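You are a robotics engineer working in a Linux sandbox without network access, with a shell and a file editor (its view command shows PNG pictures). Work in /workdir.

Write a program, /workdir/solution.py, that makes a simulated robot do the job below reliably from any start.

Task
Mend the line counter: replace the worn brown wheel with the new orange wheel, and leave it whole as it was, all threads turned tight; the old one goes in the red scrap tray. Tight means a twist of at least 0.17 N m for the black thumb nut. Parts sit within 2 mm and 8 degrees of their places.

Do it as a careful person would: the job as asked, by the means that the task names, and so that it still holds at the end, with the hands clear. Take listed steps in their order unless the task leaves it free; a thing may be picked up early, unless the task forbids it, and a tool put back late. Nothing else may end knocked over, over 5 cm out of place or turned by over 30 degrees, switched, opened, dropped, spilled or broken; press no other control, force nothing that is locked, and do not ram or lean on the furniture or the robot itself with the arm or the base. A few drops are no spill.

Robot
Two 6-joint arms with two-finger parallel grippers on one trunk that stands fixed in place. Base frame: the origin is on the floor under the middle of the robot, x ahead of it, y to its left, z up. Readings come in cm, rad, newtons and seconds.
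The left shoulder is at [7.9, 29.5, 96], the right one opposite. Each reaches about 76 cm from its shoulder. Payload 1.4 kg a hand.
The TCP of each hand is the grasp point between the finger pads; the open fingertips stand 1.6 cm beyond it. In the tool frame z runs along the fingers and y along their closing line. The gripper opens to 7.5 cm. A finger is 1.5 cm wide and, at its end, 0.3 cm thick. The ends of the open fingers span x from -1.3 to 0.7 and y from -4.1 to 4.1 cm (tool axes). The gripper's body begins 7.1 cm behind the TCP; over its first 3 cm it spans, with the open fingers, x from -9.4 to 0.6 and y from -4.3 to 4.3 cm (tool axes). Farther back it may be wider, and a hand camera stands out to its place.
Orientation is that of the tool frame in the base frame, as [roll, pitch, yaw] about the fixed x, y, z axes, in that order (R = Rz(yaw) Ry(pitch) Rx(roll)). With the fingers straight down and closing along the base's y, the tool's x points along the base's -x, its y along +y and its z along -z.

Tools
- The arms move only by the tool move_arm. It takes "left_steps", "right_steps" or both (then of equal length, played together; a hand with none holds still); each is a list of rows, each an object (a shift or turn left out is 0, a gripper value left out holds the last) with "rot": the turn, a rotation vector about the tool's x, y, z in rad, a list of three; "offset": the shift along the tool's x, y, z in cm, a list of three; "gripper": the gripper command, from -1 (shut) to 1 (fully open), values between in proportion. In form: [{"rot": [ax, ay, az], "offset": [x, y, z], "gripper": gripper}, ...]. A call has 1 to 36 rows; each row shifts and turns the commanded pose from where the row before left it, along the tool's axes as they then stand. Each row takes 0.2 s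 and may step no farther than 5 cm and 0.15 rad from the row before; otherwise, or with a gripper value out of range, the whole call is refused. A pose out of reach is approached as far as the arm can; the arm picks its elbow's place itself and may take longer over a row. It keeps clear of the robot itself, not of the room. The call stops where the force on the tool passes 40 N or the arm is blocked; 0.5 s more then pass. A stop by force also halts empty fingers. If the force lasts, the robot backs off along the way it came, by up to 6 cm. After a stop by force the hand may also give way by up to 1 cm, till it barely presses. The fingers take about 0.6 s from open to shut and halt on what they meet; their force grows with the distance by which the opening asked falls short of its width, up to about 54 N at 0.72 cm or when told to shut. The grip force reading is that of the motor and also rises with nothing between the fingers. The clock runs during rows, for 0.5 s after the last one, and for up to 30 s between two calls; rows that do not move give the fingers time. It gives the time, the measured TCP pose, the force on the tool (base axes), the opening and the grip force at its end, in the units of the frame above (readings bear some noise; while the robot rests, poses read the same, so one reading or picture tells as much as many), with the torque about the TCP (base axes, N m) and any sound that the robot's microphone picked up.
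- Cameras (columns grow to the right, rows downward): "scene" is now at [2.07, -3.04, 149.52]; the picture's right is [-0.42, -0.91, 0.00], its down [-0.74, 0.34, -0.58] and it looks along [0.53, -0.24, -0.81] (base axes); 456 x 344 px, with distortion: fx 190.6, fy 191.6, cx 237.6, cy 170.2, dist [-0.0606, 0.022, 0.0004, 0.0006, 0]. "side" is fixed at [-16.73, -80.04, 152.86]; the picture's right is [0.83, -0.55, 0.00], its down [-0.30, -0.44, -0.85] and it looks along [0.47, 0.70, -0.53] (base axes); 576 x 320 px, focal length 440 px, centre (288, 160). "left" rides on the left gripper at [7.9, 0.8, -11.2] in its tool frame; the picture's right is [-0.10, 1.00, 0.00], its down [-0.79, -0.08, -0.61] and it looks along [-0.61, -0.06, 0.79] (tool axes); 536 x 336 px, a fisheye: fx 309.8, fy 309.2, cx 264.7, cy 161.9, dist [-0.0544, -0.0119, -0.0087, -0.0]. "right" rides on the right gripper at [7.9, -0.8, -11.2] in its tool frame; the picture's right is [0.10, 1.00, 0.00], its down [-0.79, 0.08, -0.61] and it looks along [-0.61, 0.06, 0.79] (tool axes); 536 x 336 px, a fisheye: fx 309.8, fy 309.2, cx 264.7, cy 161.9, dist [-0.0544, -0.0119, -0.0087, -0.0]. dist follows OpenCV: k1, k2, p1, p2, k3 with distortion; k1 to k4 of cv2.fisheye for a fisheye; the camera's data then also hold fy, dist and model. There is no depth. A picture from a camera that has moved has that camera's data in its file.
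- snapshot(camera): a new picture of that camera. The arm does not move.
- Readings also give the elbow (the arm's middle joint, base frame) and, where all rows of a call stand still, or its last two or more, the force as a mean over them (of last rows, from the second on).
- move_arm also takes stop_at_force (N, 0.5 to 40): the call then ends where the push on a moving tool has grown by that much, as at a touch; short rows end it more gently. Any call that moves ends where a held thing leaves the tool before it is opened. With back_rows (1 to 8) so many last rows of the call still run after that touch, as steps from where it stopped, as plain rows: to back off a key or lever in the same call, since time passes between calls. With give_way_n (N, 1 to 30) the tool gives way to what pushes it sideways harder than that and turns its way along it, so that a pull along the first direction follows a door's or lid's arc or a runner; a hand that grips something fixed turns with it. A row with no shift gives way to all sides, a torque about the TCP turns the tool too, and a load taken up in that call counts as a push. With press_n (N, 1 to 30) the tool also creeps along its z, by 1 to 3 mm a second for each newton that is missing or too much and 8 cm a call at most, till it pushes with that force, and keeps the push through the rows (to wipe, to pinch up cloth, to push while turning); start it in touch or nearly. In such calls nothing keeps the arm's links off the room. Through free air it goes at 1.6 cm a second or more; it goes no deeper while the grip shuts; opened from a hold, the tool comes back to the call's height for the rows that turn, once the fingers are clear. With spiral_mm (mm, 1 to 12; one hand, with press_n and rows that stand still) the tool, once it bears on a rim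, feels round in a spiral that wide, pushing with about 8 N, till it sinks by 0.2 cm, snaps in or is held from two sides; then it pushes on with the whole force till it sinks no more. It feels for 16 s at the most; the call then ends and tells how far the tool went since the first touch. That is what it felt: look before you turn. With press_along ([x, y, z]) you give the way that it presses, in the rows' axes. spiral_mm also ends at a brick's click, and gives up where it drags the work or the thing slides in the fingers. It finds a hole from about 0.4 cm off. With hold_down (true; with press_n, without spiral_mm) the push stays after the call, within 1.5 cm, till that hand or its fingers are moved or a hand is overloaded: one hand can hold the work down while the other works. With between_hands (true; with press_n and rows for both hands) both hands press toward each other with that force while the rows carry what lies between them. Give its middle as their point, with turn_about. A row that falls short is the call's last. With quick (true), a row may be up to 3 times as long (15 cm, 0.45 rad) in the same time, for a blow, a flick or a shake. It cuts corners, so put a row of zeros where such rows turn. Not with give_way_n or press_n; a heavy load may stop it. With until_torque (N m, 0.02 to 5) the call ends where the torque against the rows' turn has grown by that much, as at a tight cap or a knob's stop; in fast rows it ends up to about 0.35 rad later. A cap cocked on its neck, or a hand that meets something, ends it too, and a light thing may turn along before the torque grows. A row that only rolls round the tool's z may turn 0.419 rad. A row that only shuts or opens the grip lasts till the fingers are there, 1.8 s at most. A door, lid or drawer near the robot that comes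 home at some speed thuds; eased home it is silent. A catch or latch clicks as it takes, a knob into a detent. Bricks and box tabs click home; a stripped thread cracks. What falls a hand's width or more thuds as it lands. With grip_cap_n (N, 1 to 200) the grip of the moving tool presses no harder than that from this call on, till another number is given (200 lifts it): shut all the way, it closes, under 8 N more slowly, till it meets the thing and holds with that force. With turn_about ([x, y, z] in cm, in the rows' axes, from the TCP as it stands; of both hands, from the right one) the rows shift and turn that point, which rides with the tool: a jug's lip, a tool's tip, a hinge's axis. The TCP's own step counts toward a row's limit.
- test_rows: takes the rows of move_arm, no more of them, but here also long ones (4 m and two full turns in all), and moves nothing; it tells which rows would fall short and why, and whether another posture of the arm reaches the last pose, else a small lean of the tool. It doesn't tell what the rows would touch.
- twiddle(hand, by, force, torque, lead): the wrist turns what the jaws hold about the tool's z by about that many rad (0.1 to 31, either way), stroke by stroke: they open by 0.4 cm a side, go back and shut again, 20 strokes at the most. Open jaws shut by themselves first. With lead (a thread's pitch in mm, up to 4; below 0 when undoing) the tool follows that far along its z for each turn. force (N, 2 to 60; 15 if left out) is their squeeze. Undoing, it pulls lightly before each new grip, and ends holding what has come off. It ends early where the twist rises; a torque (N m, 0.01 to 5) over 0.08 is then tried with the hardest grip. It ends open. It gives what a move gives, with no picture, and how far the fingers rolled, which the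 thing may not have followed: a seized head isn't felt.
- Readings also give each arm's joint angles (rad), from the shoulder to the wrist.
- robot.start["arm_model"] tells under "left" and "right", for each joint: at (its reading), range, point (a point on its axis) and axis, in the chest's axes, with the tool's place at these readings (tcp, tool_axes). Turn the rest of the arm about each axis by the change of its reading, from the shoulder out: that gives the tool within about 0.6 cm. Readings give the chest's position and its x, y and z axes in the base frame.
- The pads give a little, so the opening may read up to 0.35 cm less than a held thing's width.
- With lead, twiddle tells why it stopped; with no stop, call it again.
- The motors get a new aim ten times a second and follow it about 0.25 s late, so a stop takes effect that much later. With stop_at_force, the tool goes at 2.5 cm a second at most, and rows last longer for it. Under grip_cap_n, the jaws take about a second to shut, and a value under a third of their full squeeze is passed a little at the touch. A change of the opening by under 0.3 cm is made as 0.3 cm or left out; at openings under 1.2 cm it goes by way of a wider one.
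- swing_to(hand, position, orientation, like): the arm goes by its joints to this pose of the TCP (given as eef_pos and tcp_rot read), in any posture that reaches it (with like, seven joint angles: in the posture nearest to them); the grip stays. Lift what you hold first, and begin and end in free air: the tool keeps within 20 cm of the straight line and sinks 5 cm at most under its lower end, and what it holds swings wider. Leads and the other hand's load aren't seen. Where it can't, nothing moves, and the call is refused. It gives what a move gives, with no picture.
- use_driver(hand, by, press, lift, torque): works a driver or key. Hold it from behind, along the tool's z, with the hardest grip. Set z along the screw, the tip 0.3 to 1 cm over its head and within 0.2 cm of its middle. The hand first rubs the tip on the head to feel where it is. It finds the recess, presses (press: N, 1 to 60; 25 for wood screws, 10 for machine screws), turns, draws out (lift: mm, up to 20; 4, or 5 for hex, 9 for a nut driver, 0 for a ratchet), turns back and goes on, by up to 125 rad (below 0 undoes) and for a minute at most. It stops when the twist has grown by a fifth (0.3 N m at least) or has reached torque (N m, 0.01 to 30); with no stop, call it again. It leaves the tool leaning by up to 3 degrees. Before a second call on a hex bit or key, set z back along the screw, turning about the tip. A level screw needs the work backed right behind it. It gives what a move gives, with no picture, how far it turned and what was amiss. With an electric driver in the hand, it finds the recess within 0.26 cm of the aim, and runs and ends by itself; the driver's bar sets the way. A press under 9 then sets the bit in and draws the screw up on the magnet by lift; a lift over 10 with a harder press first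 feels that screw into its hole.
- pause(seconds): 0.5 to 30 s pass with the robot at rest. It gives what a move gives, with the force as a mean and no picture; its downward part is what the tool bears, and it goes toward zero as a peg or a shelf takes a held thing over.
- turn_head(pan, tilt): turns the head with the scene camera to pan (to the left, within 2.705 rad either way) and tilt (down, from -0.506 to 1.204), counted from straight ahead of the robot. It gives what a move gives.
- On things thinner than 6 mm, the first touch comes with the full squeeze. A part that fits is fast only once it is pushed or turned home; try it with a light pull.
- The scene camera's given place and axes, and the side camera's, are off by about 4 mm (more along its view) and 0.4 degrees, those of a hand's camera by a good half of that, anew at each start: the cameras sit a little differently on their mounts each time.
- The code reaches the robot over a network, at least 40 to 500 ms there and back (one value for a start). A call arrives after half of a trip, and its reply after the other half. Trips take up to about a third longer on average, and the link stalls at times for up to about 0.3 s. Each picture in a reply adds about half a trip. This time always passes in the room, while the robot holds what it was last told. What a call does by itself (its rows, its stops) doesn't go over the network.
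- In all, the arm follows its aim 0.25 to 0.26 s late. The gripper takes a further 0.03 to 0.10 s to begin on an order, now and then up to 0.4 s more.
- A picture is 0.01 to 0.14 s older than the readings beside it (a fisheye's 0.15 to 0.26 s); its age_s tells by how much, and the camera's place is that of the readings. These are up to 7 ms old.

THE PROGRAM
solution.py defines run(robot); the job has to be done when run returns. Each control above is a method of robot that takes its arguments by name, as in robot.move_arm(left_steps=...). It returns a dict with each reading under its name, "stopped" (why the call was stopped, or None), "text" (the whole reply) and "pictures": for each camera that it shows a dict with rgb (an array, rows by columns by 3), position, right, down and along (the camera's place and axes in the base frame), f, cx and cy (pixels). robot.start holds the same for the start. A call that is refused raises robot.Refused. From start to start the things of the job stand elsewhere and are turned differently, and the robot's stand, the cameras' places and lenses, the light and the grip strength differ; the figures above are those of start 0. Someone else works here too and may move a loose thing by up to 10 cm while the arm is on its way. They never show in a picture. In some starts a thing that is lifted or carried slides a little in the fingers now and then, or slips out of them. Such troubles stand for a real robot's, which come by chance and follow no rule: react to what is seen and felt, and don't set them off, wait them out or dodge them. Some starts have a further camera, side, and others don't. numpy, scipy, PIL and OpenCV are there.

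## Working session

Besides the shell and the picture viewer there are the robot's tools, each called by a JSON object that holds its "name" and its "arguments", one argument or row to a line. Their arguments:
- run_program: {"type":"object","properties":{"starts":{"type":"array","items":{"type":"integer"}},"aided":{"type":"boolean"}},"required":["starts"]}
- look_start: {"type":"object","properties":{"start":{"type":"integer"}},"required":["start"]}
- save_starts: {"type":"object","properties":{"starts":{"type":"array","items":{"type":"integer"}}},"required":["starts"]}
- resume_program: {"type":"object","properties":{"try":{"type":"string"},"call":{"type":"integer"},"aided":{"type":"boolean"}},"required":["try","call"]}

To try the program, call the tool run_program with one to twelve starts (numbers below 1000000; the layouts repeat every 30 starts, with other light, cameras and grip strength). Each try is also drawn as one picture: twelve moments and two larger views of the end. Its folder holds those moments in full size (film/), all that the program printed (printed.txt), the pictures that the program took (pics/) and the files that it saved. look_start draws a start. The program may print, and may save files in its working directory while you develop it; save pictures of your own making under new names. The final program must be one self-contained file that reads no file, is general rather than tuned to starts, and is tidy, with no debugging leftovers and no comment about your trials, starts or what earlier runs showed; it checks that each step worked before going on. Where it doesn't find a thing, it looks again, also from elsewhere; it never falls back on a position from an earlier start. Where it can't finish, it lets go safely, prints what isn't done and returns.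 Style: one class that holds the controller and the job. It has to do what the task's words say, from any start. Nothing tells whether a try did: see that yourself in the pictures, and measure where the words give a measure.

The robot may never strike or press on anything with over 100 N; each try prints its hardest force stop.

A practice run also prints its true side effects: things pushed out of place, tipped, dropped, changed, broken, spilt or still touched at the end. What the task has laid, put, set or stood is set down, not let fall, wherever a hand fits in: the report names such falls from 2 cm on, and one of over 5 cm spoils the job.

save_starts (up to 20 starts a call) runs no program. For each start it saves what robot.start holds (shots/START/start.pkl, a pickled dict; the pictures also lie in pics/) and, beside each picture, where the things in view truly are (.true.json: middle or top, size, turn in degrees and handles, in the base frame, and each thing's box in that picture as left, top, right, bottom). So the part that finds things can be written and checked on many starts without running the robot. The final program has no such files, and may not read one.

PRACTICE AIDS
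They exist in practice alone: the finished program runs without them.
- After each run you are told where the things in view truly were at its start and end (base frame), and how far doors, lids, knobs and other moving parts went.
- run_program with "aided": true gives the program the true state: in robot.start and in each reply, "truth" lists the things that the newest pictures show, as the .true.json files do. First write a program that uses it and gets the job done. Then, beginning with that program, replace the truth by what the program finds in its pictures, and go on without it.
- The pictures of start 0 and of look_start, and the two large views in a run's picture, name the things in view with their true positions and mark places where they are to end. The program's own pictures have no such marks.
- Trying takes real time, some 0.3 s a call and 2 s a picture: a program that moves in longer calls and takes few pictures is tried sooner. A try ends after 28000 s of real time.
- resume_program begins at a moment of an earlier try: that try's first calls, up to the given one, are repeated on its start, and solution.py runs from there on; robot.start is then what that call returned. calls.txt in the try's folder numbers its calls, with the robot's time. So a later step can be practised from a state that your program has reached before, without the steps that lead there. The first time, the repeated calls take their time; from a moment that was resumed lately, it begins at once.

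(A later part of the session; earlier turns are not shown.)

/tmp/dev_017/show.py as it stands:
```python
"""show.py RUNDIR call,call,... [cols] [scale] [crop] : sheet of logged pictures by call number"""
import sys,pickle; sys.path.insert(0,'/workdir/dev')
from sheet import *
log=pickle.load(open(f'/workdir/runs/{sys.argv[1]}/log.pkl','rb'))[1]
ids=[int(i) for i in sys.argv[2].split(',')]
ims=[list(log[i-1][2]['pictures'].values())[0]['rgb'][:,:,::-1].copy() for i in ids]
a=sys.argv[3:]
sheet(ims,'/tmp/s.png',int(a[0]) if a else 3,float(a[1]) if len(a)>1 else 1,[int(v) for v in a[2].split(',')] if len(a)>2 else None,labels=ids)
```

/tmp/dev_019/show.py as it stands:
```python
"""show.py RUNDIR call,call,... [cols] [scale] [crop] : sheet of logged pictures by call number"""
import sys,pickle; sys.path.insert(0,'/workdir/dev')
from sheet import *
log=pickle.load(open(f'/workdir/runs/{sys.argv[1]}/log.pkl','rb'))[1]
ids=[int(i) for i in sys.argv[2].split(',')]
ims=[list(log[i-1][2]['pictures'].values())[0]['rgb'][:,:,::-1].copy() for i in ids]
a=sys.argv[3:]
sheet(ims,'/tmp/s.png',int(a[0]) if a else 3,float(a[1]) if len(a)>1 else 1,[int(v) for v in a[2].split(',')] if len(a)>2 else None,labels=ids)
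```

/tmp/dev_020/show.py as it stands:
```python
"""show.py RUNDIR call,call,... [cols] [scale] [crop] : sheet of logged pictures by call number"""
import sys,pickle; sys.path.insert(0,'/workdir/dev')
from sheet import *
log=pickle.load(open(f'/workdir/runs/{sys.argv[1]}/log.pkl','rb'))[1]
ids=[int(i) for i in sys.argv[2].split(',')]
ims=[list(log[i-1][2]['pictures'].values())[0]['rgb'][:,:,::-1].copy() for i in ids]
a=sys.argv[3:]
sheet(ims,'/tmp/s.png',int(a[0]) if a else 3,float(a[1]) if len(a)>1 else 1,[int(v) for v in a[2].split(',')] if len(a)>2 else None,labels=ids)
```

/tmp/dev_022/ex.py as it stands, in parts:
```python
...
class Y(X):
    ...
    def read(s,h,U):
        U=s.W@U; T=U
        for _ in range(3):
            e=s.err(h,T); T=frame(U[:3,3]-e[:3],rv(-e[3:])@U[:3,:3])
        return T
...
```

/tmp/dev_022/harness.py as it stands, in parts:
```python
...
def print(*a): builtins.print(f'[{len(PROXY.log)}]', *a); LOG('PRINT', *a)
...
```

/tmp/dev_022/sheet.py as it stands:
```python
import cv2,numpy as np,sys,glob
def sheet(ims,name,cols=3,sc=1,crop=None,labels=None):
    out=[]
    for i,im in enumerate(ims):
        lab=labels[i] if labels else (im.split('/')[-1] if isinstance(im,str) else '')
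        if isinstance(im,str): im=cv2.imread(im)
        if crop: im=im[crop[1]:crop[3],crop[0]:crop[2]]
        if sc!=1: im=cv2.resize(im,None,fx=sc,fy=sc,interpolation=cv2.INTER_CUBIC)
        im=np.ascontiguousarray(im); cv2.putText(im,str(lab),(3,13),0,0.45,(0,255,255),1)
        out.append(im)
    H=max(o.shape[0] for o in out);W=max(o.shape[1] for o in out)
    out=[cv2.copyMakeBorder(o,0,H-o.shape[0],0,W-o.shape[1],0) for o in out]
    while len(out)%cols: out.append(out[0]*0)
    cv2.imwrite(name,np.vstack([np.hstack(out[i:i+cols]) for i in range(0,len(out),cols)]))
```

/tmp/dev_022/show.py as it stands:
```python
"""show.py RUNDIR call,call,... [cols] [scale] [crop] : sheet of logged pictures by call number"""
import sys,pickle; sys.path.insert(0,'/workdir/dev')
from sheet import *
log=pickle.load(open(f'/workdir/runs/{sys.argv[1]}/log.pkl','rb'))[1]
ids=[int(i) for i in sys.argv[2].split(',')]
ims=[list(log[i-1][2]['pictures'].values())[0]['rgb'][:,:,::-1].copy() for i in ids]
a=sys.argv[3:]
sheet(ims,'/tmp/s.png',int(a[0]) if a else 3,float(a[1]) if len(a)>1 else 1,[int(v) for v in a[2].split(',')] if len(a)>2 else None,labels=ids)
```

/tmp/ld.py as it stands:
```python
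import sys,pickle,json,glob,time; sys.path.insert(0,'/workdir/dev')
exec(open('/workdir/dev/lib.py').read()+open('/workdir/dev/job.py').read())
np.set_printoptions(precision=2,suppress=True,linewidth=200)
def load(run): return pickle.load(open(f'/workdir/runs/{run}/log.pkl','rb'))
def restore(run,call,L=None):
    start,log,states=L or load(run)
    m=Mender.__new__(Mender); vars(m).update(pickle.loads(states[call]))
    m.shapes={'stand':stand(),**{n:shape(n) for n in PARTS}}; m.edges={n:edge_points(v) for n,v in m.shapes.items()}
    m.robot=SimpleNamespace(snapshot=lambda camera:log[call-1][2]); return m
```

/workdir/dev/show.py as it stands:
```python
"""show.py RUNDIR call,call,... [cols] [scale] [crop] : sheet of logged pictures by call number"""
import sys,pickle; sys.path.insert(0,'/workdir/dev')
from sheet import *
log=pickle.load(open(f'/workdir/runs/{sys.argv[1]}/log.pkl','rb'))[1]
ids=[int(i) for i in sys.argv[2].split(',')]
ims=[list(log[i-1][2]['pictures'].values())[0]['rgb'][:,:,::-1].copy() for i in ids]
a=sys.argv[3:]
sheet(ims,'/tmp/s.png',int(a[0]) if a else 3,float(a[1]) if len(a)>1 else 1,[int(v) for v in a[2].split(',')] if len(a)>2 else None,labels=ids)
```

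```bash
cd /workdir && grep -h "out of reach" runs/02[0-2]_*/dbg.txt | cut -c1-200; for r in 19 36 18; do echo == $r; grep -E "plan|arrived False|PRINT" runs/022_start$r/dbg.txt | cut -c1-120 | head -50; done
```

```text
98 204 KEY left hand out of reach, approached as far as the arm can row 11 (row 11: the arm would meet the other arm; short by 0.3 cm and 0.017 rad)
101 207 KEY left hand out of reach, approached as far as the arm can row 1 (row 1: the arm would meet the other arm; short by 1.5 cm and 0.035 rad)
103 210 KEY left hand out of reach, approached as far as the arm can row 1 (row 1: the arm would meet the other arm; short by 0.6 cm and 0.017 rad)
105 212 KEY left hand out of reach, approached as far as the arm can row 1 (row 1: the arm would meet the other arm; short by 2.5 cm and 0.052 rad)
108 216 KEY left hand out of reach, approached as far as the arm can row 1 (row 1: the arm would meet the other arm; short by 1.7 cm and 0.017 rad)
110 218 KEY left hand out of reach, approached as far as the arm can row 1 (row 1: the arm would meet the other arm; short by 0.4 cm and 0.0 rad)
112 221 KEY left hand out of reach, approached as far as the arm can row 1 (row 1: the arm would meet the other arm; short by 2.6 cm and 0.035 rad)
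115 224 KEY left hand out of reach, approached as far as the arm can row 1 (row 1: the arm would meet the other arm; short by 1.4 cm and 0.017 rad)
119 236 KEY left hand out of reach, approached as far as the arm can row 2 (row 2: the arm would meet the other arm; short by 0.8 cm and 0.0 rad)
121 239 KEY left hand out of reach, approached as far as the arm can row 1 (row 1: the arm would meet the other arm; short by 2.0 cm and 0.017 rad)
128 249 KEY left hand out of reach, approached as far as the arm can row 1 (row 1: the arm would meet the other arm; short by 0.7 cm and 0.0 rad)
130 251 KEY left hand out of reach, approached as far as the arm can row 1 (row 1: the arm would meet the other arm; short by 1.3 cm and 0.0 rad)
132 254 KEY left hand out of reach, approached as far as the arm can row 1 (row 1: the arm would meet the other arm; short by 2.8 cm and 0.0 rad)
135 259 KEY left hand out of reach, approached as far as the arm can row 1 (row 1: the arm would meet the other arm; short by 1.8 cm and 0.017 rad)
514 874 KEY left hand out of reach, approached as far as the arm can row 17 (row 17: joint 4 at its end (1 is at the shoulder); short by 1.9 cm and 0.07 rad)
536 918 KEY left hand out of reach, approached as far as the arm can row 2 (row 2: the arm can't take that pose from this posture; short by 1.0 cm and 0.035 rad)
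576 1000 KEY left hand out of reach, approached as far as the arm can row 14 (row 14: joint 4 at its end (1 is at the shoulder); short by 0.9 cm and 0.035 rad)
578 1002 KEY left hand out of reach, approached as far as the arm can row 1 (row 1: joint 4 at its end (1 is at the shoulder); short by 1.1 cm and 0.035 rad)
580 1004 KEY left hand out of reach, approached as far as the arm can row 2 (row 2: joint 4 at its end (1 is at the shoulder); short by 1.0 cm and 0.035 rad)
658 1158 KEY left hand out of reach, approached as far as the arm can row 5 (row 5: joint 4 at its end (1 is at the shoulder); short by 0.5 cm and 0.035 rad)
660 1160 KEY left hand out of reach, approached as far as the arm can row 1 (row 1: joint 4 at its end (1 is at the shoulder); short by 0.8 cm and 0.017 rad)
662 1162 KEY left hand out of reach, approached as far as the arm can row 1 (row 1: joint 4 at its end (1 is at the shoulder); short by 1.3 cm and 0.017 rad)
665 1164 KEY left hand out of reach, approached as far as the arm can row 1 (row 1: joint 4 at its end (1 is at the shoulder); short by 2.3 cm and 0.035 rad)
667 1166 KEY left hand out of reach, approached as far as the arm can row 1 (row 1: joint 4 at its end (1 is at the shoulder); short by 1.9 cm and 0.035 rad)
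669 1167 KEY left hand out of reach, approached as far as the arm can row 1 (row 1: joint 4 at its end (1 is at the shoulder); short by 2.3 cm and 0.035 rad)
671 1169 KEY left hand out of reach, approached as far as the arm can row 1 (row 1: joint 4 at its end (1 is at the shoulder); short by 2.6 cm and 0.035 rad)
673 1171 KEY left hand out of reach, approached as far as the arm can row 1 (row 1: joint 4 at its end (1 is at the shoulder); short by 2.8 cm and 0.035 rad)
675 1172 KEY left hand out of reach, approached as far as the arm can row 1 (row 1: joint 4 at its end (1 is at the shoulder); short by 3.0 cm and 0.017 rad)
677 1174 KEY left hand out of reach, approached as far as the arm can row 1 (row 1: joint 4 at its end (1 is at the shoulder); short by 3.1 cm and 0.017 rad)
679 1176 KEY left hand out of reach, approached as far as the arm can row 1 (row 1: joint 4 at its end (1 is at the shoulder); short by 2.8 cm and 0.017 rad)
682 1178 KEY left hand out of reach, approached as far as the arm can row 1 (row 1: joint 4 at its end (1 is at the shoulder); short by 4.2 cm and 0.052 rad)
684 1180 KEY left hand out of reach, approached as far as the arm can row 1 (row 1: joint 4 at its end (1 is at the shoulder); short by 3.2 cm and 0.035 rad)
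686 1181 KEY left hand out of reach, approached as far as the arm can row 1 (row 1: joint 4 at its end (1 is at the shoulder); short by 3.2 cm and 0.017 rad)
688 1183 KEY left hand out of reach, approached as far as the arm can row 1 (row 1: joint 4 at its end (1 is at the shoulder); short by 3.7 cm and 0.035 rad)
690 1185 KEY left hand out of reach, approached as far as the arm can row 1 (row 1: joint 4 at its end (1 is at the shoulder); short by 4.1 cm and 0.035 rad)
693 1187 KEY left hand out of reach, approached as far as the arm can row 1 (row 1: joint 4 at its end (1 is at the shoulder); short by 2.3 cm and 0.017 rad)
695 1188 KEY left hand out of reach, approached as far as the arm can row 1 (row 1: joint 4 at its end (1 is at the shoulder); short by 2.1 cm and 0.017 rad)
697 1190 KEY left hand out of reach, approached as far as the arm can row 1 (row 1: joint 4 at its end (1 is at the shoulder); short by 1.8 cm and 0.0 rad)
699 1192 KEY left hand out of reach, approached as far as the arm can row 1 (row 1: joint 4 at its end (1 is at the shoulder); short by 2.5 cm and 0.017 rad)
701 1194 KEY left hand out of reach, approached as far as the arm can row 1 (row 1: joint 4 at its end (1 is at the shoulder); short by 2.4 cm and 0.0 rad)
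703 1195 KEY left hand out of reach, approached as far as the arm can row 1 (row 1: joint 4 at its end (1 is at the shoulder); short by 2.4 cm and 0.0 rad)
706 1197 KEY left hand out of reach, approached as far as the arm can row 1 (row 1: joint 4 at its end (1 is at the shoulder); short by 2.4 cm and 0.017 rad)
708 1199 KEY left hand out of reach, approached as far as the arm can row 1 (row 1: joint 4 at its end (1 is at the shoulder); short by 2.8 cm and 0.035 rad)
710 1201 KEY left hand out of reach, approached as far as the arm can row 1 (row 1: joint 4 at its end (1 is at the shoulder); short by 2.4 cm and 0.017 rad)
712 1202 KEY left hand out of reach, approached as far as the arm can row 1 (row 1: joint 4 at its end (1 is at the shoulder); short by 3.2 cm and 0.017 rad)
714 1204 KEY left hand out of reach, approached as far as the arm can row 1 (row 1: joint 4 at its end (1 is at the shoulder); short by 3.1 cm and 0.017 rad)
717 1206 KEY left hand out of reach, approached as far as the arm can row 1 (row 1: joint 4 at its end (1 is at the shoulder); short by 4.3 cm and 0.035 rad)
719 1208 KEY left hand out of reach, approached as far as the arm can row 1 (row 1: joint 4 at its end (1 is at the shoulder); short by 4.0 cm and 0.035 rad)
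721 1209 KEY left hand out of reach, approached as far as the arm can row 1 (row 1: joint 4 at its end (1 is at the shoulder); short by 4.2 cm and 0.017 rad)
723 1211 KEY left hand out of reach, approached as far as the arm can row 1 (row 1: joint 4 at its end (1 is at the shoulder); short by 4.5 cm and 0.017 rad)
725 1213 KEY left hand out of reach, approached as far as the arm can row 1 (row 1: joint 4 at its end (1 is at the shoulder); short by 3.2 cm and 0.017 rad)
727 1214 KEY left hand out of reach, approached as far as the arm can row 1 (row 1: joint 4 at its end (1 is at the shoulder); short by 3.5 cm and 0.0 rad)
729 1216 KEY left hand out of reach, approached as far as the arm can row 1 (row 1: joint 4 at its end (1 is at the shoulder); short by 3.3 cm and 0.0 rad)
731 1218 KEY left hand out of reach, approached as far as the arm can row 1 (row 1: joint 4 at its end (1 is at the shoulder); short by 3.0 cm and 0.0 rad)
734 1220 KEY left hand out of reach, approached as far as the arm can row 1 (row 1: joint 4 at its end (1 is at the shoulder); short by 3.8 cm and 0.017 rad)
736 1222 KEY left hand out of reach, approached as far as the arm can row 1 (row 1: joint 4 at its end (1 is at the shoulder); short by 4.2 cm and 0.035 rad)
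738 1223 KEY left hand out of reach, approached as far as the arm can row 1 (row 1: joint 4 at its end (1 is at the shoulder); short by 3.6 cm and 0.0 rad)
740 1225 KEY left hand out of reach, approached as far as the arm can row 1 (row 1: joint 4 at its end (1 is at the shoulder); short by 3.9 cm and 0.017 rad)
742 1227 KEY left hand out of reach, approached as far as the arm can row 1 (row 1: joint 4 at its end (1 is at the shoulder); short by 4.0 cm and 0.0 rad)
745 1229 KEY left hand out of reach, approached as far as the arm can row 1 (row 1: joint 4 at its end (1 is at the shoulder); short by 4.8 cm and 0.017 rad)
747 1230 KEY left hand out of reach, approached as far as the arm can row 1 (row 1: joint 4 at its end (1 is at the shoulder); short by 3.8 cm and 0.035 rad)
749 1232 KEY left hand out of reach, approached as far as the arm can row 1 (row 1: joint 4 at its end (1 is at the shoulder); short by 4.5 cm and 0.017 rad)
751 1234 KEY left hand out of reach, approached as far as the arm can row 1 (row 1: joint 4 at its end (1 is at the shoulder); short by 3.6 cm and 0.0 rad)
753 1236 KEY left hand out of reach, approached as far as the arm can row 1 (row 1: joint 4 at its end (1 is at the shoulder); short by 3.8 cm and 0.0 rad)
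755 1238 KEY left hand out of reach, approached as far as the arm can row 1 (row 1: joint 4 at its end (1 is at the shoulder); short by 4.2 cm and 0.0 rad)
757 1239 KEY left hand out of reach, approached as far as the arm can row 1 (row 1: joint 4 at its end (1 is at the shoulder); short by 3.9 cm and 0.0 rad)
759 1241 KEY left hand out of reach, approached as far as the arm can row 1 (row 1: joint 4 at its end (1 is at the shoulder); short by 3.8 cm and 0.0 rad)
762 1243 KEY left hand out of reach, approached as far as the arm can row 1 (row 1: joint 4 at its end (1 is at the shoulder); short by 4.2 cm and 0.017 rad)
764 1245 KEY left hand out of reach, approached as far as the arm can row 1 (row 1: joint 4 at its end (1 is at the shoulder); short by 3.7 cm and 0.035 rad)
766 1246 KEY left hand out of reach, approached as far as the arm can row 1 (row 1: joint 4 at its end (1 is at the shoulder); short by 4.1 cm and 0.0 rad)
768 1248 KEY left hand out of reach, approached as far as the arm can row 1 (row 1: joint 4 at its end (1 is at the shoulder); short by 4.0 cm and 0.0 rad)
770 1250 KEY left hand out of reach, approached as far as the arm can row 1 (row 1: joint 4 at its end (1 is at the shoulder); short by 4.5 cm and 0.0 rad)
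773 1252 KEY left hand out of reach, approached as far as the arm can row 1 (row 1: joint 4 at its end (1 is at the shoulder); short by 4.1 cm and 0.017 rad)
775 1254 KEY left hand out of reach, approached as far as the arm can row 1 (row 1: joint 4 at its end (1 is at the shoulder); short by 4.3 cm and 0.035 rad)
777 1255 KEY left hand out of reach, approached as far as the arm can row 1 (row 1: joint 4 at its end (1 is at the shoulder); short by 3.9 cm and 0.0 rad)
779 1257 KEY left hand out of reach, approached as far as the arm can row 1 (row 1: joint 4 at its end (1 is at the shoulder); short by 4.0 cm and 0.0 rad)
781 1259 KEY left hand out of reach, approached as far as the arm can row 1 (row 1: joint 4 at its end (1 is at the shoulder); short by 4.3 cm and 0.0 rad)
783 1261 KEY left hand out of reach, approached as far as the arm can row 1 (row 1: joint 4 at its end (1 is at the shoulder); short by 4.1 cm and 0.0 rad)
785 1262 KEY left hand out of reach, approached as far as the arm can row 1 (row 1: joint 4 at its end (1 is at the shoulder); short by 4.1 cm and 0.0 rad)
787 1264 KEY left hand out of reach, approached as far as the arm can row 1 (row 1: joint 4 at its end (1 is at the shoulder); short by 4.1 cm and 0.0 rad)
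789 1266 KEY left hand out of reach, approached as far as the arm can row 1 (row 1: joint 4 at its end (1 is at the shoulder); short by 10.3 cm and 0.175 rad)
791 1268 KEY left hand out of reach, approached as far as the arm can row 1 (row 1: joint 4 at its end (1 is at the shoulder); short by 4.1 cm and 0.017 rad)
793 1269 KEY left hand out of reach, approached as far as the arm can row 1 (row 1: joint 4 at its end (1 is at the shoulder); short by 4.6 cm and 0.0 rad)
796 1272 KEY left hand out of reach, approached as far as the arm can row 1 (row 1: joint 4 at its end (1 is at the shoulder); short by 0.7 cm and 0.07 rad)
798 1274 KEY left hand out of reach, approached as far as the arm can row 1 (row 1: joint 4 at its end (1 is at the shoulder); short by 4.2 cm and 0.017 rad)
800 1276 KEY left hand out of reach, approached as far as the arm can row 1 (row 1: joint 4 at its end (1 is at the shoulder); short by 4.0 cm and 0.052 rad)
802 1277 KEY left hand out of reach, approached as far as the arm can row 1 (row 1: joint 4 at its end (1 is at the shoulder); short by 4.2 cm and 0.0 rad)
804 1279 KEY left hand out of reach, approached as far as the arm can row 1 (row 1: joint 4 at its end (1 is at the shoulder); short by 4.2 cm and 0.0 rad)
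806 1281 KEY left hand out of reach, approached as far as the arm can row 1 (row 1: joint 4 at its end (1 is at the shoulder); short by 4.0 cm and 0.0 rad)
808 1283 KEY left hand out of reach, approached as far as the arm can row 1 (row 1: joint 4 at its end (1 is at the shoulder); short by 3.9 cm and 0.0 rad)
810 1284 KEY left hand out of reach, approached as far as the arm can row 1 (row 1: joint 4 at its end (1 is at the shoulder); short by 4.2 cm and 0.0 rad)
812 1286 KEY left hand out of reach, approached as far as the arm can row 1 (row 1: joint 4 at its end (1 is at the shoulder); short by 3.9 cm and 0.0 rad)
814 1288 KEY left hand out of reach, approached as far as the arm can row 1 (row 1: joint 4 at its end (1 is at the shoulder); short by 3.9 cm and 0.017 rad)
816 1290 KEY left hand out of reach, approached as far as the arm can row 1 (row 1: joint 4 at its end (1 is at the shoulder); short by 4.1 cm and 0.052 rad)
818 1291 KEY left hand out of reach, approached as far as the arm can row 1 (row 1: joint 4 at its end (1 is at the shoulder); short by 3.8 cm and 0.0 rad)
820 1293 KEY left hand out of reach, approached as far as the arm can row 1 (row 1: joint 4 at its end (1 is at the shoulder); short by 3.8 cm and 0.0 rad)
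822 1294 KEY left hand out of reach, approached as far as the arm can row 1 (row 1: joint 4 at its end (1 is at the shoulder); short by 5.0 cm and 0.017 rad)
824 1296 KEY left hand out of reach, approached as far as the arm can row 1 (row 1: joint 4 at its end (1 is at the shoulder); short by 4.5 cm and 0.017 rad)
826 1298 KEY left hand out of reach, approached as far as the arm can row 1 (row 1: joint 4 at its end (1 is at the shoulder); short by 4.7 cm and 0.0 rad)
828 1300 KEY left hand out of reach, approached as far as the arm can row 1 (row 1: joint 4 at its end (1 is at the shoulder); short by 4.5 cm and 0.0 rad)
830 1302 KEY left hand out of reach, approached as far as the arm can row 1 (row 1: joint 4 at its end (1 is at the shoulder); short by 4.6 cm and 0.017 rad)
832 1303 KEY left hand out of reach, approached as far as the arm can row 1 (row 1: joint 4 at its end (1 is at the shoulder); short by 4.7 cm and 0.07 rad)
834 1305 KEY left hand out of reach, approached as far as the arm can row 1 (row 1: joint 4 at its end (1 is at the shoulder); short by 4.7 cm and 0.0 rad)
836 1307 KEY left hand out of reach, approached as far as the arm can row 1 (row 1: joint 4 at its end (1 is at the shoulder); short by 4.6 cm and 0.0 rad)
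838 1308 KEY left hand out of reach, approached as far as the arm can row 1 (row 1: joint 4 at its end (1 is at the shoulder); short by 4.6 cm and 0.0 rad)
840 1310 KEY left hand out of reach, approached as far as the arm can row 1 (row 1: joint 4 at its end (1 is at the shoulder); short by 4.6 cm and 0.017 rad)
842 1312 KEY left hand out of reach, approached as far as the arm can row 1 (row 1: joint 4 at its end (1 is at the shoulder); short by 4.5 cm and 0.0 rad)
844 1314 KEY left hand out of reach, approached as far as the arm can row 1 (row 1: joint 4 at its end (1 is at the shoulder); short by 4.4 cm and 0.0 rad)
846 1316 KEY left hand out of reach, approached as far as the arm can row 1 (row 1: joint 4 at its end (1 is at the shoulder); short by 4.2 cm and 0.017 rad)
848 1317 KEY left hand out of reach, approached as far as the arm can row 1 (row 1: joint 4 at its end (1 is at the shoulder); short by 4.3 cm and 0.07 rad)
850 1319 KEY left hand out of reach, approached as far as the arm can row 1 (row 1: joint 4 at its end (1 is at the shoulder); short by 4.3 cm and 0.0 rad)
852 1321 KEY left hand out of reach, approached as far as the arm can row 1 (row 1: joint 4 at its end (1 is at the shoulder); short by 4.3 cm and 0.0 rad)
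854 1323 KEY left hand out of reach, approached as far as the arm can row 1 (row 1: joint 4 at its end (1 is at the shoulder); short by 4.2 cm and 0.0 rad)
856 1324 KEY left hand out of reach, approached as far as the arm can row 1 (row 1: joint 4 at its end (1 is at the shoulder); short by 3.9 cm and 0.0 rad)
858 1326 KEY left hand out of reach, approached as far as the arm can row 1 (row 1: joint 4 at its end (1 is at the shoulder); short by 4.0 cm and 0.0 rad)
860 1328 KEY left hand out of reach, approached as far as the arm can row 1 (row 1: joint 4 at its end (1 is at the shoulder); short by 3.5 cm and 0.0 rad)
864 1334 KEY left hand out of reach, approached as far as the arm can row 1 (row 1: joint 4 at its end (1 is at the shoulder); short by 4.5 cm and 0.017 rad)
866 1336 KEY left hand out of reach, approached as far as the arm can row 1 (row 1: joint 4 at its end (1 is at the shoulder); short by 3.8 cm and 0.017 rad)
869 1338 KEY left hand out of reach, approached as far as the arm can row 1 (row 1: joint 4 at its end (1 is at the shoulder); short by 3.9 cm and 0.017 rad)
872 1342 KEY left hand out of reach, approached as far as the arm can row 1 (row 1: joint 4 at its end (1 is at the shoulder); short by 3.8 cm and 0.017 rad)
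875 1344 KEY left hand out of reach, approached as far as the arm can row 1 (row 1: joint 4 at its end (1 is at the shoulder); short by 3.5 cm and 0.017 rad)
== 19
4 5 plan ('left', 'tilt 15', ([0., 0., -100., 70.]), 'cost 1.5') to [-16.4 8.4 0.] 2.1s
109 179 plan ('left', 'tilt 30', ([0., 0., -80., 10.]), 'cost 3.8') to [-3.2 16. 0.] 4.5s
121 204 arrived False [-1.64 1.48 -5.42]
131 218 arrived False [1.64 -0.98 5.85]
196 301 arrived False [1.32 -0.19 3.17]
238 357 arrived False [2.63 -0.54 4.25]
251 379 arrived False [-2.73 0.6 -4.05]
259 394 arrived False [-2.21 1.55 -7.2]
274 418 arrived False [2.36 -1.44 5.02]
285 435 arrived False [-0.97 -1.92 4.77]
310 470 plan ('left', 'tilt 20', ([0., 0.]), 'cost 0.1') to [-10.8 0.4 0.] 0.0s
331 501 plan ('left', 'tilt 20', ([0., 0.]), 'cost 0.3') to [-8.4 -11.2 0.] 0.1s
340 516 arrived False [-5.34 2.98 -9.71]
357 540 plan ('left', 'tilt 20', ([0., 0.]), 'cost 0.5') to [-5.6 11.6 0.] 0.4s
376 566 plan ('right', 'tilt 35', ([0., 0.]), 'cost 1.3') to [-1.65 -21.7 0.4] 3.2s
388 591 arrived False [-1.57 -1.43 -4.36]
405 616 plan ('left', 'tilt 20', ([0., 0.]), 'cost 0.5') to [0. 0. 1.8] 0.6s
444 684 plan ('left', 'tilt 20', ([0., 0.]), 'cost 0.5') to [0. 0. 3.4] 0.3s
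471 728 plan ('left', 'tilt 20', ([0., 0.]), 'cost 0.2') to [0. 0. 4.4] 0.2s
495 763 plan ('left', 'tilt 20', ([-0., 0.]), 'cost 0.1') to [0. 0. 5.6] 0.0s
521 805 plan ('left', 'tilt 20', ([-0., 0.]), 'cost 0.1') to [0. 0. 5.6] 0.0s
523 807 plan ('left', 'tilt 20', ([0., 0.]), 'cost 0.1') to [0. 0. 5.6] 0.0s
550 849 plan ('left', 'tilt 20', ([-0., 0.]), 'cost 0.1') to [0. 0. 5.6] 0.0s
552 851 plan ('left', 'tilt 20', ([0., 0.]), 'cost 0.1') to [0. 0. 5.6] 0.0s
562 868 arrived False [0.71 0.05 3.39]
588 911 plan ('left', 'tilt 15', ([0., 0., -100., 70.]), 'cost 1.0') to [0. 5.8 6.6] 2.6s
698 1105 plan ('left', 'tilt 30', ([0., 0., -80., 10.]), 'cost 3.8') to [0. -5.8 6.6] 3.6s
728 1164 arrived False [3.79 -1.21 10.03]
744 1191 arrived False [-2.55 1.31 -4.27]
777 1244 arrived False [3.15 -1.25 3.91]
827 1325 arrived False [1.84 -2.53 2.61]
840 1350 arrived False [-2.09 1.15 -5.29]
845 1357 arrived False [-1.59 0.92 -3.7]
863 1388 arrived False [2.69 -2.75 4.41]
874 1406 arrived False [-2.78 0.48 -2.9]
879 1414 arrived False [-2.29 1.34 -4.14]
897 1444 arrived False [1.19 -0.18 3.33]
914 1464 arrived False [-1.22 0.47 -3.63]
922 1480 arrived False [-2.14 1.72 -3.08]
930 1496 arrived False [-1.13 0.8 -3.77]
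946 1520 PRINT Done: the new wheel is in, both nuts are tight and the old wheel lies in the tray.
== 36
4 6 plan ('left', 'tilt 15', ([0., 0., -100., 30.]), 'cost 2.8') to [-17.2 5.2 0.] 3.9s
29 56 arrived False [-0.6 -1.35 3.28]
41 79 arrived False [0.25 -1.47 3.69]
126 213 plan ('right', 'tilt 25', ([0., 0., -50., 30.]), 'cost 4.0') to [-17.2 -5.2 0.] 4.4s
156 270 arrived False [1.92 -0.15 3.42]
172 298 arrived False [1.89 -0.99 4.64]
202 345 arrived False [1.92 0.12 3.5]
252 422 arrived False [2.09 0.07 3.92]
267 445 arrived False [-1.74 0.53 -3.42]
272 454 arrived False [-2.06 0.48 -3.39]
304 507 arrived False [1.33 0. 3.29]
324 539 plan ('right', 'tilt 25', ([0., 0.]), 'cost 0.3') to [-10.8 -0. 0.] 0.1s
343 570 plan ('right', 'tilt 25', ([0., 0.]), 'cost 0.3') to [-8. -11.6 0.] 1.0s
363 604 plan ('right', 'tilt 25', ([0., 0.]), 'cost 1.1') to [-16.8 -0. 0.] 2.0s
383 638 plan ('right', 'tilt 40', ([0., 0.]), 'cost 3.1') to [1.89 -19.94 0.4] 4.3s
390 655 arrived False [-5.84 0.64 -4.]
406 681 plan ('right', 'tilt 25', ([0., 0.]), 'cost 0.3') to [0. 0. 1.8] 0.3s
434 735 plan ('right', 'tilt 25', ([0., 0.]), 'cost 1.1') to [0. 0. 3.4] 1.5s
518 898 plan ('right', 'tilt 25', ([0., 0.]), 'cost 0.3') to [0. 0. 4.4] 0.5s
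541 937 plan ('right', 'tilt 25', ([-0., 0.]), 'cost 0.3') to [0. 0. 5.6] 0.2s
570 993 plan ('left', 'tilt 15', ([0., 0., -100., 30.]), 'cost 2.8') to [0. 5.8 6.6] 3.5s
594 1043 arrived False [0.86 -1.05 3.33]
689 1206 plan ('right', 'tilt 25', ([0., 0., -50., 30.]), 'cost 4.0') to [0. -5.8 6.6] 4.1s
854 1503 PRINT Done: the new wheel is in, both nuts are tight and the old wheel lies in the tray.
== 18
4 6 plan ('left', 'tilt 20', ([0., 0., -100., 70.]), 'cost 1.3') to [-8. 16.8 0.] 2.3s
95 179 plan ('left', 'tilt 30', ([0., 0., -90., 10.]), 'cost 3.5') to [-2.4 17.2 0.] 4.7s
112 213 arrived False [0.32 0.7 3.63]
121 231 PRINT Trying again: the fingers missed the right nut.
125 239 plan ('left', 'tilt 30', ([0., 0., -90., 10.]), 'cost 3.5') to [-2.4 17.2 0.] 3.2s
142 272 arrived False [0.4 -0.6 5.1]
256 443 plan ('left', 'tilt 20', ([0., 0.]), 'cost 0.0') to [-14. 2. 0.] 0.0s
275 472 plan ('left', 'tilt 20', ([0., 0.]), 'cost 0.0') to [-8.8 -0. 0.] 0.2s
294 502 plan ('left', 'tilt 20', ([0., 0.]), 'cost 0.5') to [-2. 12. 0.] 0.4s
312 530 plan ('right', 'tilt 20', ([0., 0.]), 'cost 0.5') to [-8.36 -13.28 0.4] 0.7s
324 554 arrived False [-3.34 -2.02 -2.5]
329 563 arrived False [-2.77 -1.75 -4.7]
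348 596 plan ('right', 'tilt 20', ([20., 0.]), 'cost 0.3') to [0. 0. 1.8] 0.3s
374 643 plan ('left', 'tilt 20', ([0., 0.]), 'cost 1.0') to [0. 0. 3.4] 1.2s
400 692 plan ('left', 'tilt 20', ([0., 0.]), 'cost 0.0') to [0. 0. 4.4] 0.2s
428 744 plan ('left', 'tilt 20', ([0., 0.]), 'cost 0.0') to [0. 0. 5.6] 0.0s
458 802 plan ('left', 'tilt 20', ([0., 0., -100., 70.]), 'cost 0.8') to [0. 5.8 6.6] 1.1s
565 1006 plan ('left', 'tilt 30', ([0., 0., -90., 10.]), 'cost 3.5') to [0. -5.8 6.6] 3.7s
591 1060 arrived False [1.61 -1.31 5.03]
711 1267 PRINT Done: the new wheel is in, both nuts are tight and the old wheel lies in the tray.
```

```bash
cd /workdir && head -3 runs/022_start23/dbg.txt | cut -c1-200; awk '$1>=90 && $1<=175' runs/022_start23/dbg.txt | grep -v -E "sight|KEY" | cut -c1-170 | head -40; python3 - <<'E'
exec(open('/tmp/ld.py').read())
L=load('022_start23'); start,log,states=L
for c in (1,2,97,98,101,103):
    n,a,r=log[c-1]
    print(c,n,r.get('left_eef_pos'),r.get('left_elbow'),r.get('right_eef_pos'),r.get('right_elbow'),r.get('left_tcp_rot'))
E
```

```text
4 6 counter [47.05 -4.8 74.] -0.0 {'tray': ([-3.39, -14.66]), 'new wheel': ([-11.95, 2.57])}
4 6 MARK ===== 0 left nut -> table
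4 6 plan ('left', 'tilt 20', ([0., -20., -100., 50.]), 'cost 2.3') to [-14. -9.6 0.] 3.2s
91 190 stroke [-0.16 -0.09 0.2] M [0.04, -0.1, 0.05] grip 3.99 0.1 true (([0. , 5.8, 7.2]), -133.0, 0)
91 190 arrived True [-0.9 -0.17 -1.02]
93 194 stroke [0.05 -0.15 1.04] M [-0.08, 0.01, -0.05] grip 2.34 50.1 true (([0.3, 5.6, 8.2]), 18.0, 1)
95 197 glide miss [3.6 -3.33 2.43] F [2.7, -2.1, 0.0] load [-0.38 6.14 8.17] true (([-0.2, 5.9, 8.]), 18.0, 2)
100 205 look good 0.91 share 0.50 n 350 tip [-11.39 -7.35 11.23] moved [-0.33 1.81 -4.07]
104 211 glide miss [-24.25 -26.63 -108.27] F [-1.0, 3.3, -0.3] load [-11.54 -7.16 10.21] true (([-11.4, -7.2, 10.2]), -40.0, 1)
104 211 PRINT Trying again: the left nut came down on something.
107 214 look good 0.92 share 0.50 n 351 tip [-11.5 -7.3 10.64] moved [0.3 0.39 -0.34]
111 219 glide miss [-24.69 -26.12 -103.86] F [1.6, -1.8, 0.8] load [-11.56 -7.17 9.74] true (([-11.4, -7.3, 9.7]), -39.0, 1)
111 219 PRINT Trying again: the left nut came down on something.
114 222 look good 0.90 share 0.50 n 344 tip [-11.5 -7.31 10.22] moved [-0.1 -0.01 -0.02]
118 235 glide miss [-3.06 -0.8 -18.72] F [-1.4, 2.2, 0.1] load [-13.69 -9.56 1.34] true (([-13.3, -9.5, 1.2]), -33.0, 0)
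118 235 PRINT Trying again: the left nut came down on something.
123 240 look good 0.85 share 0.29 n 179 tip [-13.83 -9.1 2.02] moved [0.24 -0.24 -1.18]
125 245 glide miss [1.06 -3.85 -5.41] F [0.0, -0.3, 4.0] load [-14.12 -9.21 0.05] true (([-13.7, -9.2, 0.]), -32.0, 1)
134 256 look good 0.94 share 0.15 n 105 tip [-14.41 -8.14 1.46] moved [1.34 0.7 -0.99]
134 256 plan ('right', 'tilt 20', ([0., 0.]), 'cost 0.5') to [-14. -9.6 0.] 0.8s
140 269 look good 0.95 share 0.56 n 462 tip [-6.32 -0.03 13.82] moved [4.93 -1.83 -1.72]
140 269 mount [-2.57 -0.94 2.66 0.14 -0.01 -0.03]
142 275 look good 0.82 share 0.20 n 117 tip [-14.23 -8.96 4.78] moved [0.44 0.41 -1.15]
145 284 settle 3 miss [-0.69 -0.83 0.05] bias [0.57 0.12 1.34]
146 286 glide miss [2.41 1.23 0.95] F [0.2, -0.4, 1.9]
147 287 glide miss [4.73 3.29 2.6] F [-2.4, -0.7, 0.6]
148 289 glide miss [-1.09 -0.19 0.4] F [-0.8, -0.9, 2.0]
148 289 arrived True [1.09 0.18 -0.41]
150 291 look good 0.89 share 0.11 n 72 tip [-13.84 -8.83 0.51] moved [0. 0. 0.]
153 296 look good 0.89 share 0.30 n 185 tip [-13.91 -9.63 5.19] moved [-0.23 0.37 0.21]
155 301 glide miss [2.98 1.6 -3.54] F [-2.8, -0.7, 9.3] load [-14.31 -9.76 -0.13] true (([-14.1, -9.8, 0.]), -33.0, 0)
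159 306 look good 0.84 share 0.23 n 138 tip [-13.78 -9.68 4.89] moved [0.08 -0.29 0.1]
159 306 MARK ===== 1 right nut -> table
159 306 plan ('right', 'tilt 30', ([0., 20., -70., 100.]), 'cost 2.0') to [0.4 13.2 0.] 3.4s
161 313 look good 0.94 share 0.42 n 442 tip [-0.03 -5.33 10.71] moved [-0.73 3.43 0.09]
163 320 look good 0.84 share 0.43 n 330 tip [0.13 -5.84 10.53] moved [1.08 -0.73 1.39]
165 328 look good 0.98 share 0.19 n 249 tip [0.26 -5.4 10.52] moved [2.73 1.93 1.18]
169 340 settle 4 miss [-0.95 -0.2 -1.23] bias [0.43 -0. 1.87]
170 342 glide miss [0.22 -0.03 0.79] F [0.8, 0.8, 1.2]
171 343 glide miss [0.6 0.13 -1.1] F [-0.8, -0.1, 1.9]
172 345 glide miss [-0.2 -1.08 -0.68] F [0.7, 0.5, 2.2]
172 345 arrived True [0.19 1.07 0.65]
174 350 stroke [-0.25 -0.04 0.05] M [-0.16, 0.13, -0.09] grip 2.34 49.9 true (([0. , -5.8, 6.6]), 81.0, 0)
1 move_arm [26.78, 29.86, 97.59] [2.4, 29.98, 121.81] [29.73, -14.85, 101.77] [12.19, -26.7, 121.9] [3.14, 0.147, -3.142]
2 move_arm [26.78, 29.87, 97.59] [2.4, 29.98, 121.81] [27.03, -29.91, 97.79] [2.61, -29.99, 121.79] [3.14, 0.147, -3.142]
97 move_arm [45.65, -1.04, 87.32] [24.7, 14.11, 109.71] [27.0, -29.97, 97.82] [2.5, -30.0, 121.77] [-3.127, 0.377, -2.337]
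98 move_arm [34.38, -14.49, 87.64] [17.9, 9.81, 111.29] [27.0, -29.97, 97.82] [2.5, -30.0, 121.77] [-3.133, 0.414, 2.941]
101 move_arm [34.35, -14.51, 87.37] [17.89, 9.7, 111.28] [27.0, -29.97, 97.82] [2.5, -30.0, 121.77] [-3.133, 0.413, 2.934]
103 move_arm [34.32, -14.5, 87.31] [17.92, 9.7, 111.31] [27.0, -29.97, 97.82] [2.5, -30.0, 121.77] [-3.135, 0.413, 2.934]
```

```bash
cd /workdir && awk '$1>=495 && $1<=588' runs/022_start19/dbg.txt | grep -v -E "settle" | cut -c1-190 | head -60; echo; awk '$1>=108 && $1<=126' runs/022_start18/dbg.txt | cut -c1-170
```

```text
495 763 look good 0.98 share 0.50 n 341 tip [0.44 -0.23 9.71] moved [0.29 -0.34 -1.81]
495 763 sight gear good 0.81 share 0.94 n 50 [-0.02 -0.01 4.41] moved [-0.15 -0.09 0.07] rot [0.1 0. -0.] true (([0. , 0. , 4.4]), -91.0, 0)
495 763 MARK ===== 9 bridge -> seat
495 763 plan ('left', 'tilt 20', ([-0., 0.]), 'cost 0.1') to [0. 0. 5.6] 0.0s
497 766 look good 0.91 share 0.51 n 253 tip [-11. 0.33 6.23] moved [1.01 -0.77 0.83]
497 766 sight bridge good 1.00 share 0.92 n 334 [-11.08 0.42 -0.05] moved [-0.28 -0.51 -0.55] rot [-0.1 0.3 -0.1] true (([-11. , 0.4, 0.]), -90.0, 0)
500 771 glide miss [0.64 -0.18 -1.58] F [-0.5, 0.9, 1.1]
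501 773 glide miss [0.17 0.21 -0.89] F [-0.2, 0.4, 1.7]
502 774 glide miss [-0.05 0.19 -0.01] F [1.8, -0.1, 1.0]
502 774 arrived True [0.07 -0.2 -0.05]
504 775 look good 0.89 share 0.37 n 186 tip [-11.01 0.31 1.34] moved [0.16 -1.5 0.04]
504 775 sight bridge good 0.99 share 0.80 n 343 [-11.12 0.3 -0.02] moved [-0.43 -0.12 0.31] rot [-0.1 0.6 -0.3] true (([-11. , 0.3, 0.]), -90.0, 0)
510 786 look good 0.93 share 0.40 n 280 tip [-0.02 0.03 9.75] moved [-0.68 0.63 -1.49]
510 786 sight bridge good 0.91 share 0.67 n 265 [-0.16 0.02 8.46] moved [-0.12 0. 0.03] rot [0.5 1.6 -0.1] true (([-0.1, 0. , 8.5]), -90.0, 1)
513 793 glide miss [-0.14 0.17 1.04] F [-1.8, 1.1, 1.0] load [-0.01 -0. 7.84] true (([0. , 0. , 7.9]), -90.0, 1)
514 795 glide miss [-0.1 0.04 -2.09] F [-2.1, 1.3, -0.6] load [-0.01 0.01 7.85] true (([0. , 0. , 7.9]), -90.0, 1)
515 797 glide miss [-0.83 0.07 -2.55] F [-1.0, 1.1, 0.0] load [0.06 0. 7.1] true (([0. , 0. , 7.2]), -90.0, 1)
516 799 glide miss [-1.24 -0.39 -1.91] F [1.4, -1.3, -0.2] load [0.04 0.05 6.34] true (([0. , 0. , 6.5]), -90.0, 1)
517 801 glide miss [-1.2 0.23 -8.82] F [0.5, -0.5, 2.4] load [0.12 -0.02 5.44] true (([0. , 0. , 5.6]), -90.0, 0)
521 805 look good 0.73 share 0.10 n 55 tip [0.89 -0.84 12.54] moved [0. 0. 0.]
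521 805 sight bridge good 0.82 share 0.83 n 252 [-0.26 0.02 5.64] moved [-2.63 0.21 0.36] rot [1.3 -0.7 1.] true (([0. , 0. , 5.6]), -90.0, 0)
521 805 sight bridge good 0.97 share 0.83 n 305 [-0.58 -0.07 6.04] moved [-6.97 -0.5 -1.64] rot [-0.1 -0.4 -0.1] true (([0. , 0. , 5.6]), -90.0, 0)
521 805 plan ('left', 'tilt 20', ([-0., 0.]), 'cost 0.1') to [0. 0. 5.6] 0.0s
523 807 look good 0.97 share 0.20 n 136 tip [-0.19 -0.05 11.19] moved [0.98 1.58 0.53]
523 807 sight bridge good 0.98 share 0.84 n 300 [0.03 -0.05 5.59] moved [0.27 -0.49 -0.14] rot [0.1 0.2 0.1] true (([0. , 0. , 5.6]), -90.0, 0)
523 807 plan ('left', 'tilt 20', ([0., 0.]), 'cost 0.1') to [0. 0. 5.6] 0.0s
525 809 look good 0.98 share 0.41 n 430 tip [0.29 -0.36 11.58] moved [-0.57 -1.2 -0.45]
530 819 glide miss [0.69 -0.63 0.25] F [1.9, -0.7, 0.8]
531 820 glide miss [-0.33 -0.42 -2.68] F [-0.9, -0.6, 1.4]
532 822 glide miss [-0.44 -0.71 -0.8] F [0.9, -0.9, 1.5]
532 822 arrived True [0.5 0.72 0.65]
534 824 look good 0.94 share 0.33 n 256 tip [-0.03 0.04 7.18] moved [-0.83 0.16 1.21]
534 824 sight bridge good 0.91 share 0.70 n 270 [0.07 0. 5.56] moved [1.7 0.17 -0.38] rot [0.1 0.5 0.1] true (([0. , 0. , 5.6]), -90.0, 0)
542 838 look good 0.96 share 0.40 n 283 tip [-0.1 0. 10.01] moved [0.53 0.45 -1.59]
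542 838 sight bridge good 0.92 share 0.68 n 262 [-0.02 -0. 8.37] moved [-0.07 -0.13 0.08] rot [0.2 1.6 -0.3] true (([0. , 0. , 8.4]), -90.0, 1)
543 840 glide miss [-0.77 0.71 -3.1] F [4.7, -1.6, -0.1] load [0.06 -0.06 8.26] true (([0.1, -0.1, 8.3]), -90.0, 1)
544 841 glide miss [0.02 0.26 8.79] F [-1.0, 0.3, -0.8] load [-0.04 -0. 6.77] true (([0. , 0. , 6.9]), -90.0, 1)
545 843 glide miss [-0.03 -0.21 -0.27] F [1.1, 0.5, -0.9] load [-0.02 0.04 6.87] true (([0., 0., 7.]), -90.0, 1)
546 845 glide miss [-0.52 -0.1 -3.58] F [-1.4, 1.1, -0.7] load [0.04 0.02 5.51] true (([0. , 0. , 5.6]), -90.0, 1)
550 849 look good 0.82 share 0.14 n 80 tip [0.47 -0.25 12.81] moved [0. 0. 0.]
550 849 sight bridge good 0.88 share 0.84 n 268 [-0.3 -0.05 5.76] moved [-3.03 -0.47 1.56] rot [0.4 -0.8 0.1] true (([0. , 0. , 5.6]), -90.0, 0)
550 849 sight bridge good 0.98 share 0.84 n 302 [-0.52 -0.06 6.02] moved [-5.56 -0.9 -1.77] rot [0. -0.4 -0.1] true (([0. , 0. , 5.6]), -90.0, 0)
550 849 plan ('left', 'tilt 20', ([-0., 0.]), 'cost 0.1') to [0. 0. 5.6] 0.0s
552 851 look good 0.99 share 0.19 n 132 tip [-0.29 -0.05 11.35] moved [0.11 0.69 0.13]
552 851 sight bridge good 0.98 share 0.84 n 298 [0.03 -0.03 5.58] moved [0.29 -0.33 -0.15] rot [0. 0.2 -0.1] true (([0. , 0. , 5.6]), -90.0, 0)
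552 851 plan ('left', 'tilt 20', ([0., 0.]), 'cost 0.1') to [0. 0. 5.6] 0.0s
554 853 look good 0.95 share 0.40 n 417 tip [0.37 -0.35 11.43] moved [-0.81 -0.97 -0.34]
560 866 glide miss [1.39 -1.01 1.52] F [2.8, -1.7, 0.8]
561 867 glide miss [1.11 -1.01 -1.5] F [-0.1, 0.6, 0.9]
562 868 glide miss [-0.63 -0.09 -3.63] F [-0.3, -1.1, 1.9]
562 868 arrived False [0.71 0.05 3.39]
565 873 glide miss [-1.17 0.26 -3.01] F [-2.3, 0.5, 0.9]
566 875 glide miss [1.41 -0.97 0.79] F [0.8, -0.7, 2.0]
567 876 glide miss [0.95 -0.76 -1.92] F [-0.7, 0.1, 1.6]
567 876 arrived True [-0.89 0.74 1.6]
569 878 look good 0.95 share 0.34 n 260 tip [-0.05 0.01 7.27] moved [-0.29 -0.17 1.46]
569 878 sight bridge good 0.91 share 0.71 n 275 [0.06 0.01 5.58] moved [1.09 0.26 -0.23] rot [0.1 0.3 -0.] true (([0. , 0. , 5.6]), -90.0, 0)
577 892 look good 0.95 share 0.42 n 300 tip [0.08 -0.02 10.13] moved [0.85 0.45 -1.95]
577 892 sight bridge good 0.94 share 0.66 n 262 [0.17 -0.03 8.41] moved [-0.12 -0.07 0.07] rot [0.2 1.1 -0.] true (([0.2, 0. , 8.4]), -90.0, 1)
580 899 glide miss [0.82 -0.2 2.39] F [2.3, -1.4, 0.1] load [-0.11 0.04 7.69] true (([-0.1, 0.1, 7.7]), -90.0, 1)

109 208 stroke [-0.1 -0.03 0.22] M [-0.15, 0.04, -0.03] grip 2.4 54.7 true (([0. , -5.8, 6.6]), 11.0, 0)
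112 213 stroke [0.03 0.07 0.36] M [0.03, -0.04, 0.08] grip 4.01 0.0 true (([0. , -5.8, 6.6]), 9.0, 0)
112 213 arrived False [0.32 0.7 3.63]
117 224 settle 5 miss [-0.82 -0.7 0.72] bias [0.43 -1.94 1.73]
118 226 glide miss [-0.11 0.3 -1.02] F [0.7, -0.3, 1.8]
119 228 glide miss [0.43 -0.45 1.67] F [1.2, -0.1, 1.2]
120 229 glide miss [-0.17 0.36 1.74] F [0.4, -0.8, 0.7]
120 229 arrived True [0.17 -0.34 -1.78]
121 231 PRINT Trying again: the fingers missed the right nut.
125 239 look good 0.96 share 0.49 n 396 tip [-5.53 -5.97 13.24] moved [0.39 1.07 -0.26]
125 239 sight right nut good 1.00 share 1.00 n 44 [-0. -5.82 6.62] moved [-0.05 -0.21 0.24] rot [0.1 0. -0.] true (([0. , -5.8, 6.6]), 9.0, 0)
125 239 plan ('left', 'tilt 30', ([0., 0., -90., 10.]), 'cost 3.5') to [-2.4 17.2 0.] 3.2s
```

```bash
cd /workdir && awk '$1>=89 && $1<=116' runs/022_start13/dbg.txt | grep sight | cut -c1-190 | head -14; python3 dev/show.py 022_start13 93,95,103,105 2 1 2>&1 | tail -1
```

```text
93 169 sight left nut good 0.17 share 0.98 n 7 [0.01 5.79 6.9] moved [0.06 -0.09 3.03] rot [0.1 0.1 0.] true (([0.2, 5.7, 8.]), 80.0, 90)
93 169 sight left nut good 0.79 share 1.00 n 34 [0.01 5.77 7.75] moved [0.15 -0.34 8.54] rot [0.2 0.1 -0.] true (([0.2, 5.7, 8.]), 80.0, 90)
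93 169 sight left nut good 0.88 share 0.98 n 38 [0.01 5.77 7.86] moved [0.07 -0.31 6.55] rot [0.2 -0.2 0.] true (([0.2, 5.7, 8.]), 80.0, 90)
93 169 sight left nut good 0.64 share 0.98 n 27 [0.38 5.71 7.52] moved [3.85 -0.92 0.23] rot [0.1 -0.1 -8.9] true (([0.2, 5.7, 8.]), 80.0, 90)
95 172 sight left nut good 0.22 share 1.00 n 13 [0.02 5.8 7.3] moved [0.15 0. 7.04] rot [-0. 0.1 -0.] true (([0.2, 5.7, 8.]), 80.0, 90)
95 172 sight left nut good 0.78 share 1.00 n 47 [0.02 5.76 7.82] moved [0.15 -0.42 9.23] rot [0.3 0.1 -0.] true (([0.2, 5.7, 8.]), 80.0, 90)
95 172 sight left nut good 0.80 share 1.00 n 48 [0.01 5.76 7.83] moved [0.1 -0.41 6.32] rot [0.2 0.1 -0.] true (([0.2, 5.7, 8.]), 80.0, 90)
95 172 sight left nut good 0.54 share 0.91 n 27 [1.23 5.76 6.68] moved [8.43 0.51 0.78] rot [-0. -0.1 -0.1] true (([0.2, 5.7, 8.]), 80.0, 90)
97 174 sight left nut good 0.23 share 0.98 n 10 [0.01 5.8 7.03] moved [0.08 -0.04 4.32] rot [0. 0. 0.] true (([0.2, 5.7, 8.]), 80.0, 90)
97 174 sight left nut good 0.84 share 1.00 n 38 [0.02 5.76 7.81] moved [0.15 -0.38 9.07] rot [0.3 0. -0.] true (([0.2, 5.7, 8.]), 80.0, 90)
97 174 sight left nut good 0.91 share 1.00 n 41 [0.01 5.77 7.84] moved [0.09 -0.33 6.38] rot [0.3 -0.1 -0.] true (([0.2, 5.7, 8.]), 80.0, 90)
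99 177 sight left nut good 0.30 share 0.59 n 6 [0. 5.8 6.67] moved [0.01 0.02 0.69] rot [-0. 0. 0.] true (([0.2, 5.7, 8.]), 80.0, 90)
99 177 sight left nut good 0.47 share 0.56 n 9 [0.01 5.79 7.55] moved [0.1 -0.06 6.53] rot [0. 0.1 -0.] true (([0.2, 5.7, 8.]), 80.0, 90)
99 177 sight left nut good 0.58 share 0.56 n 11 [0.01 5.8 7.84] moved [0.08 -0.01 6.36] rot [-0. 0. 0.] true (([0.2, 5.7, 8.]), 80.0, 90)
```

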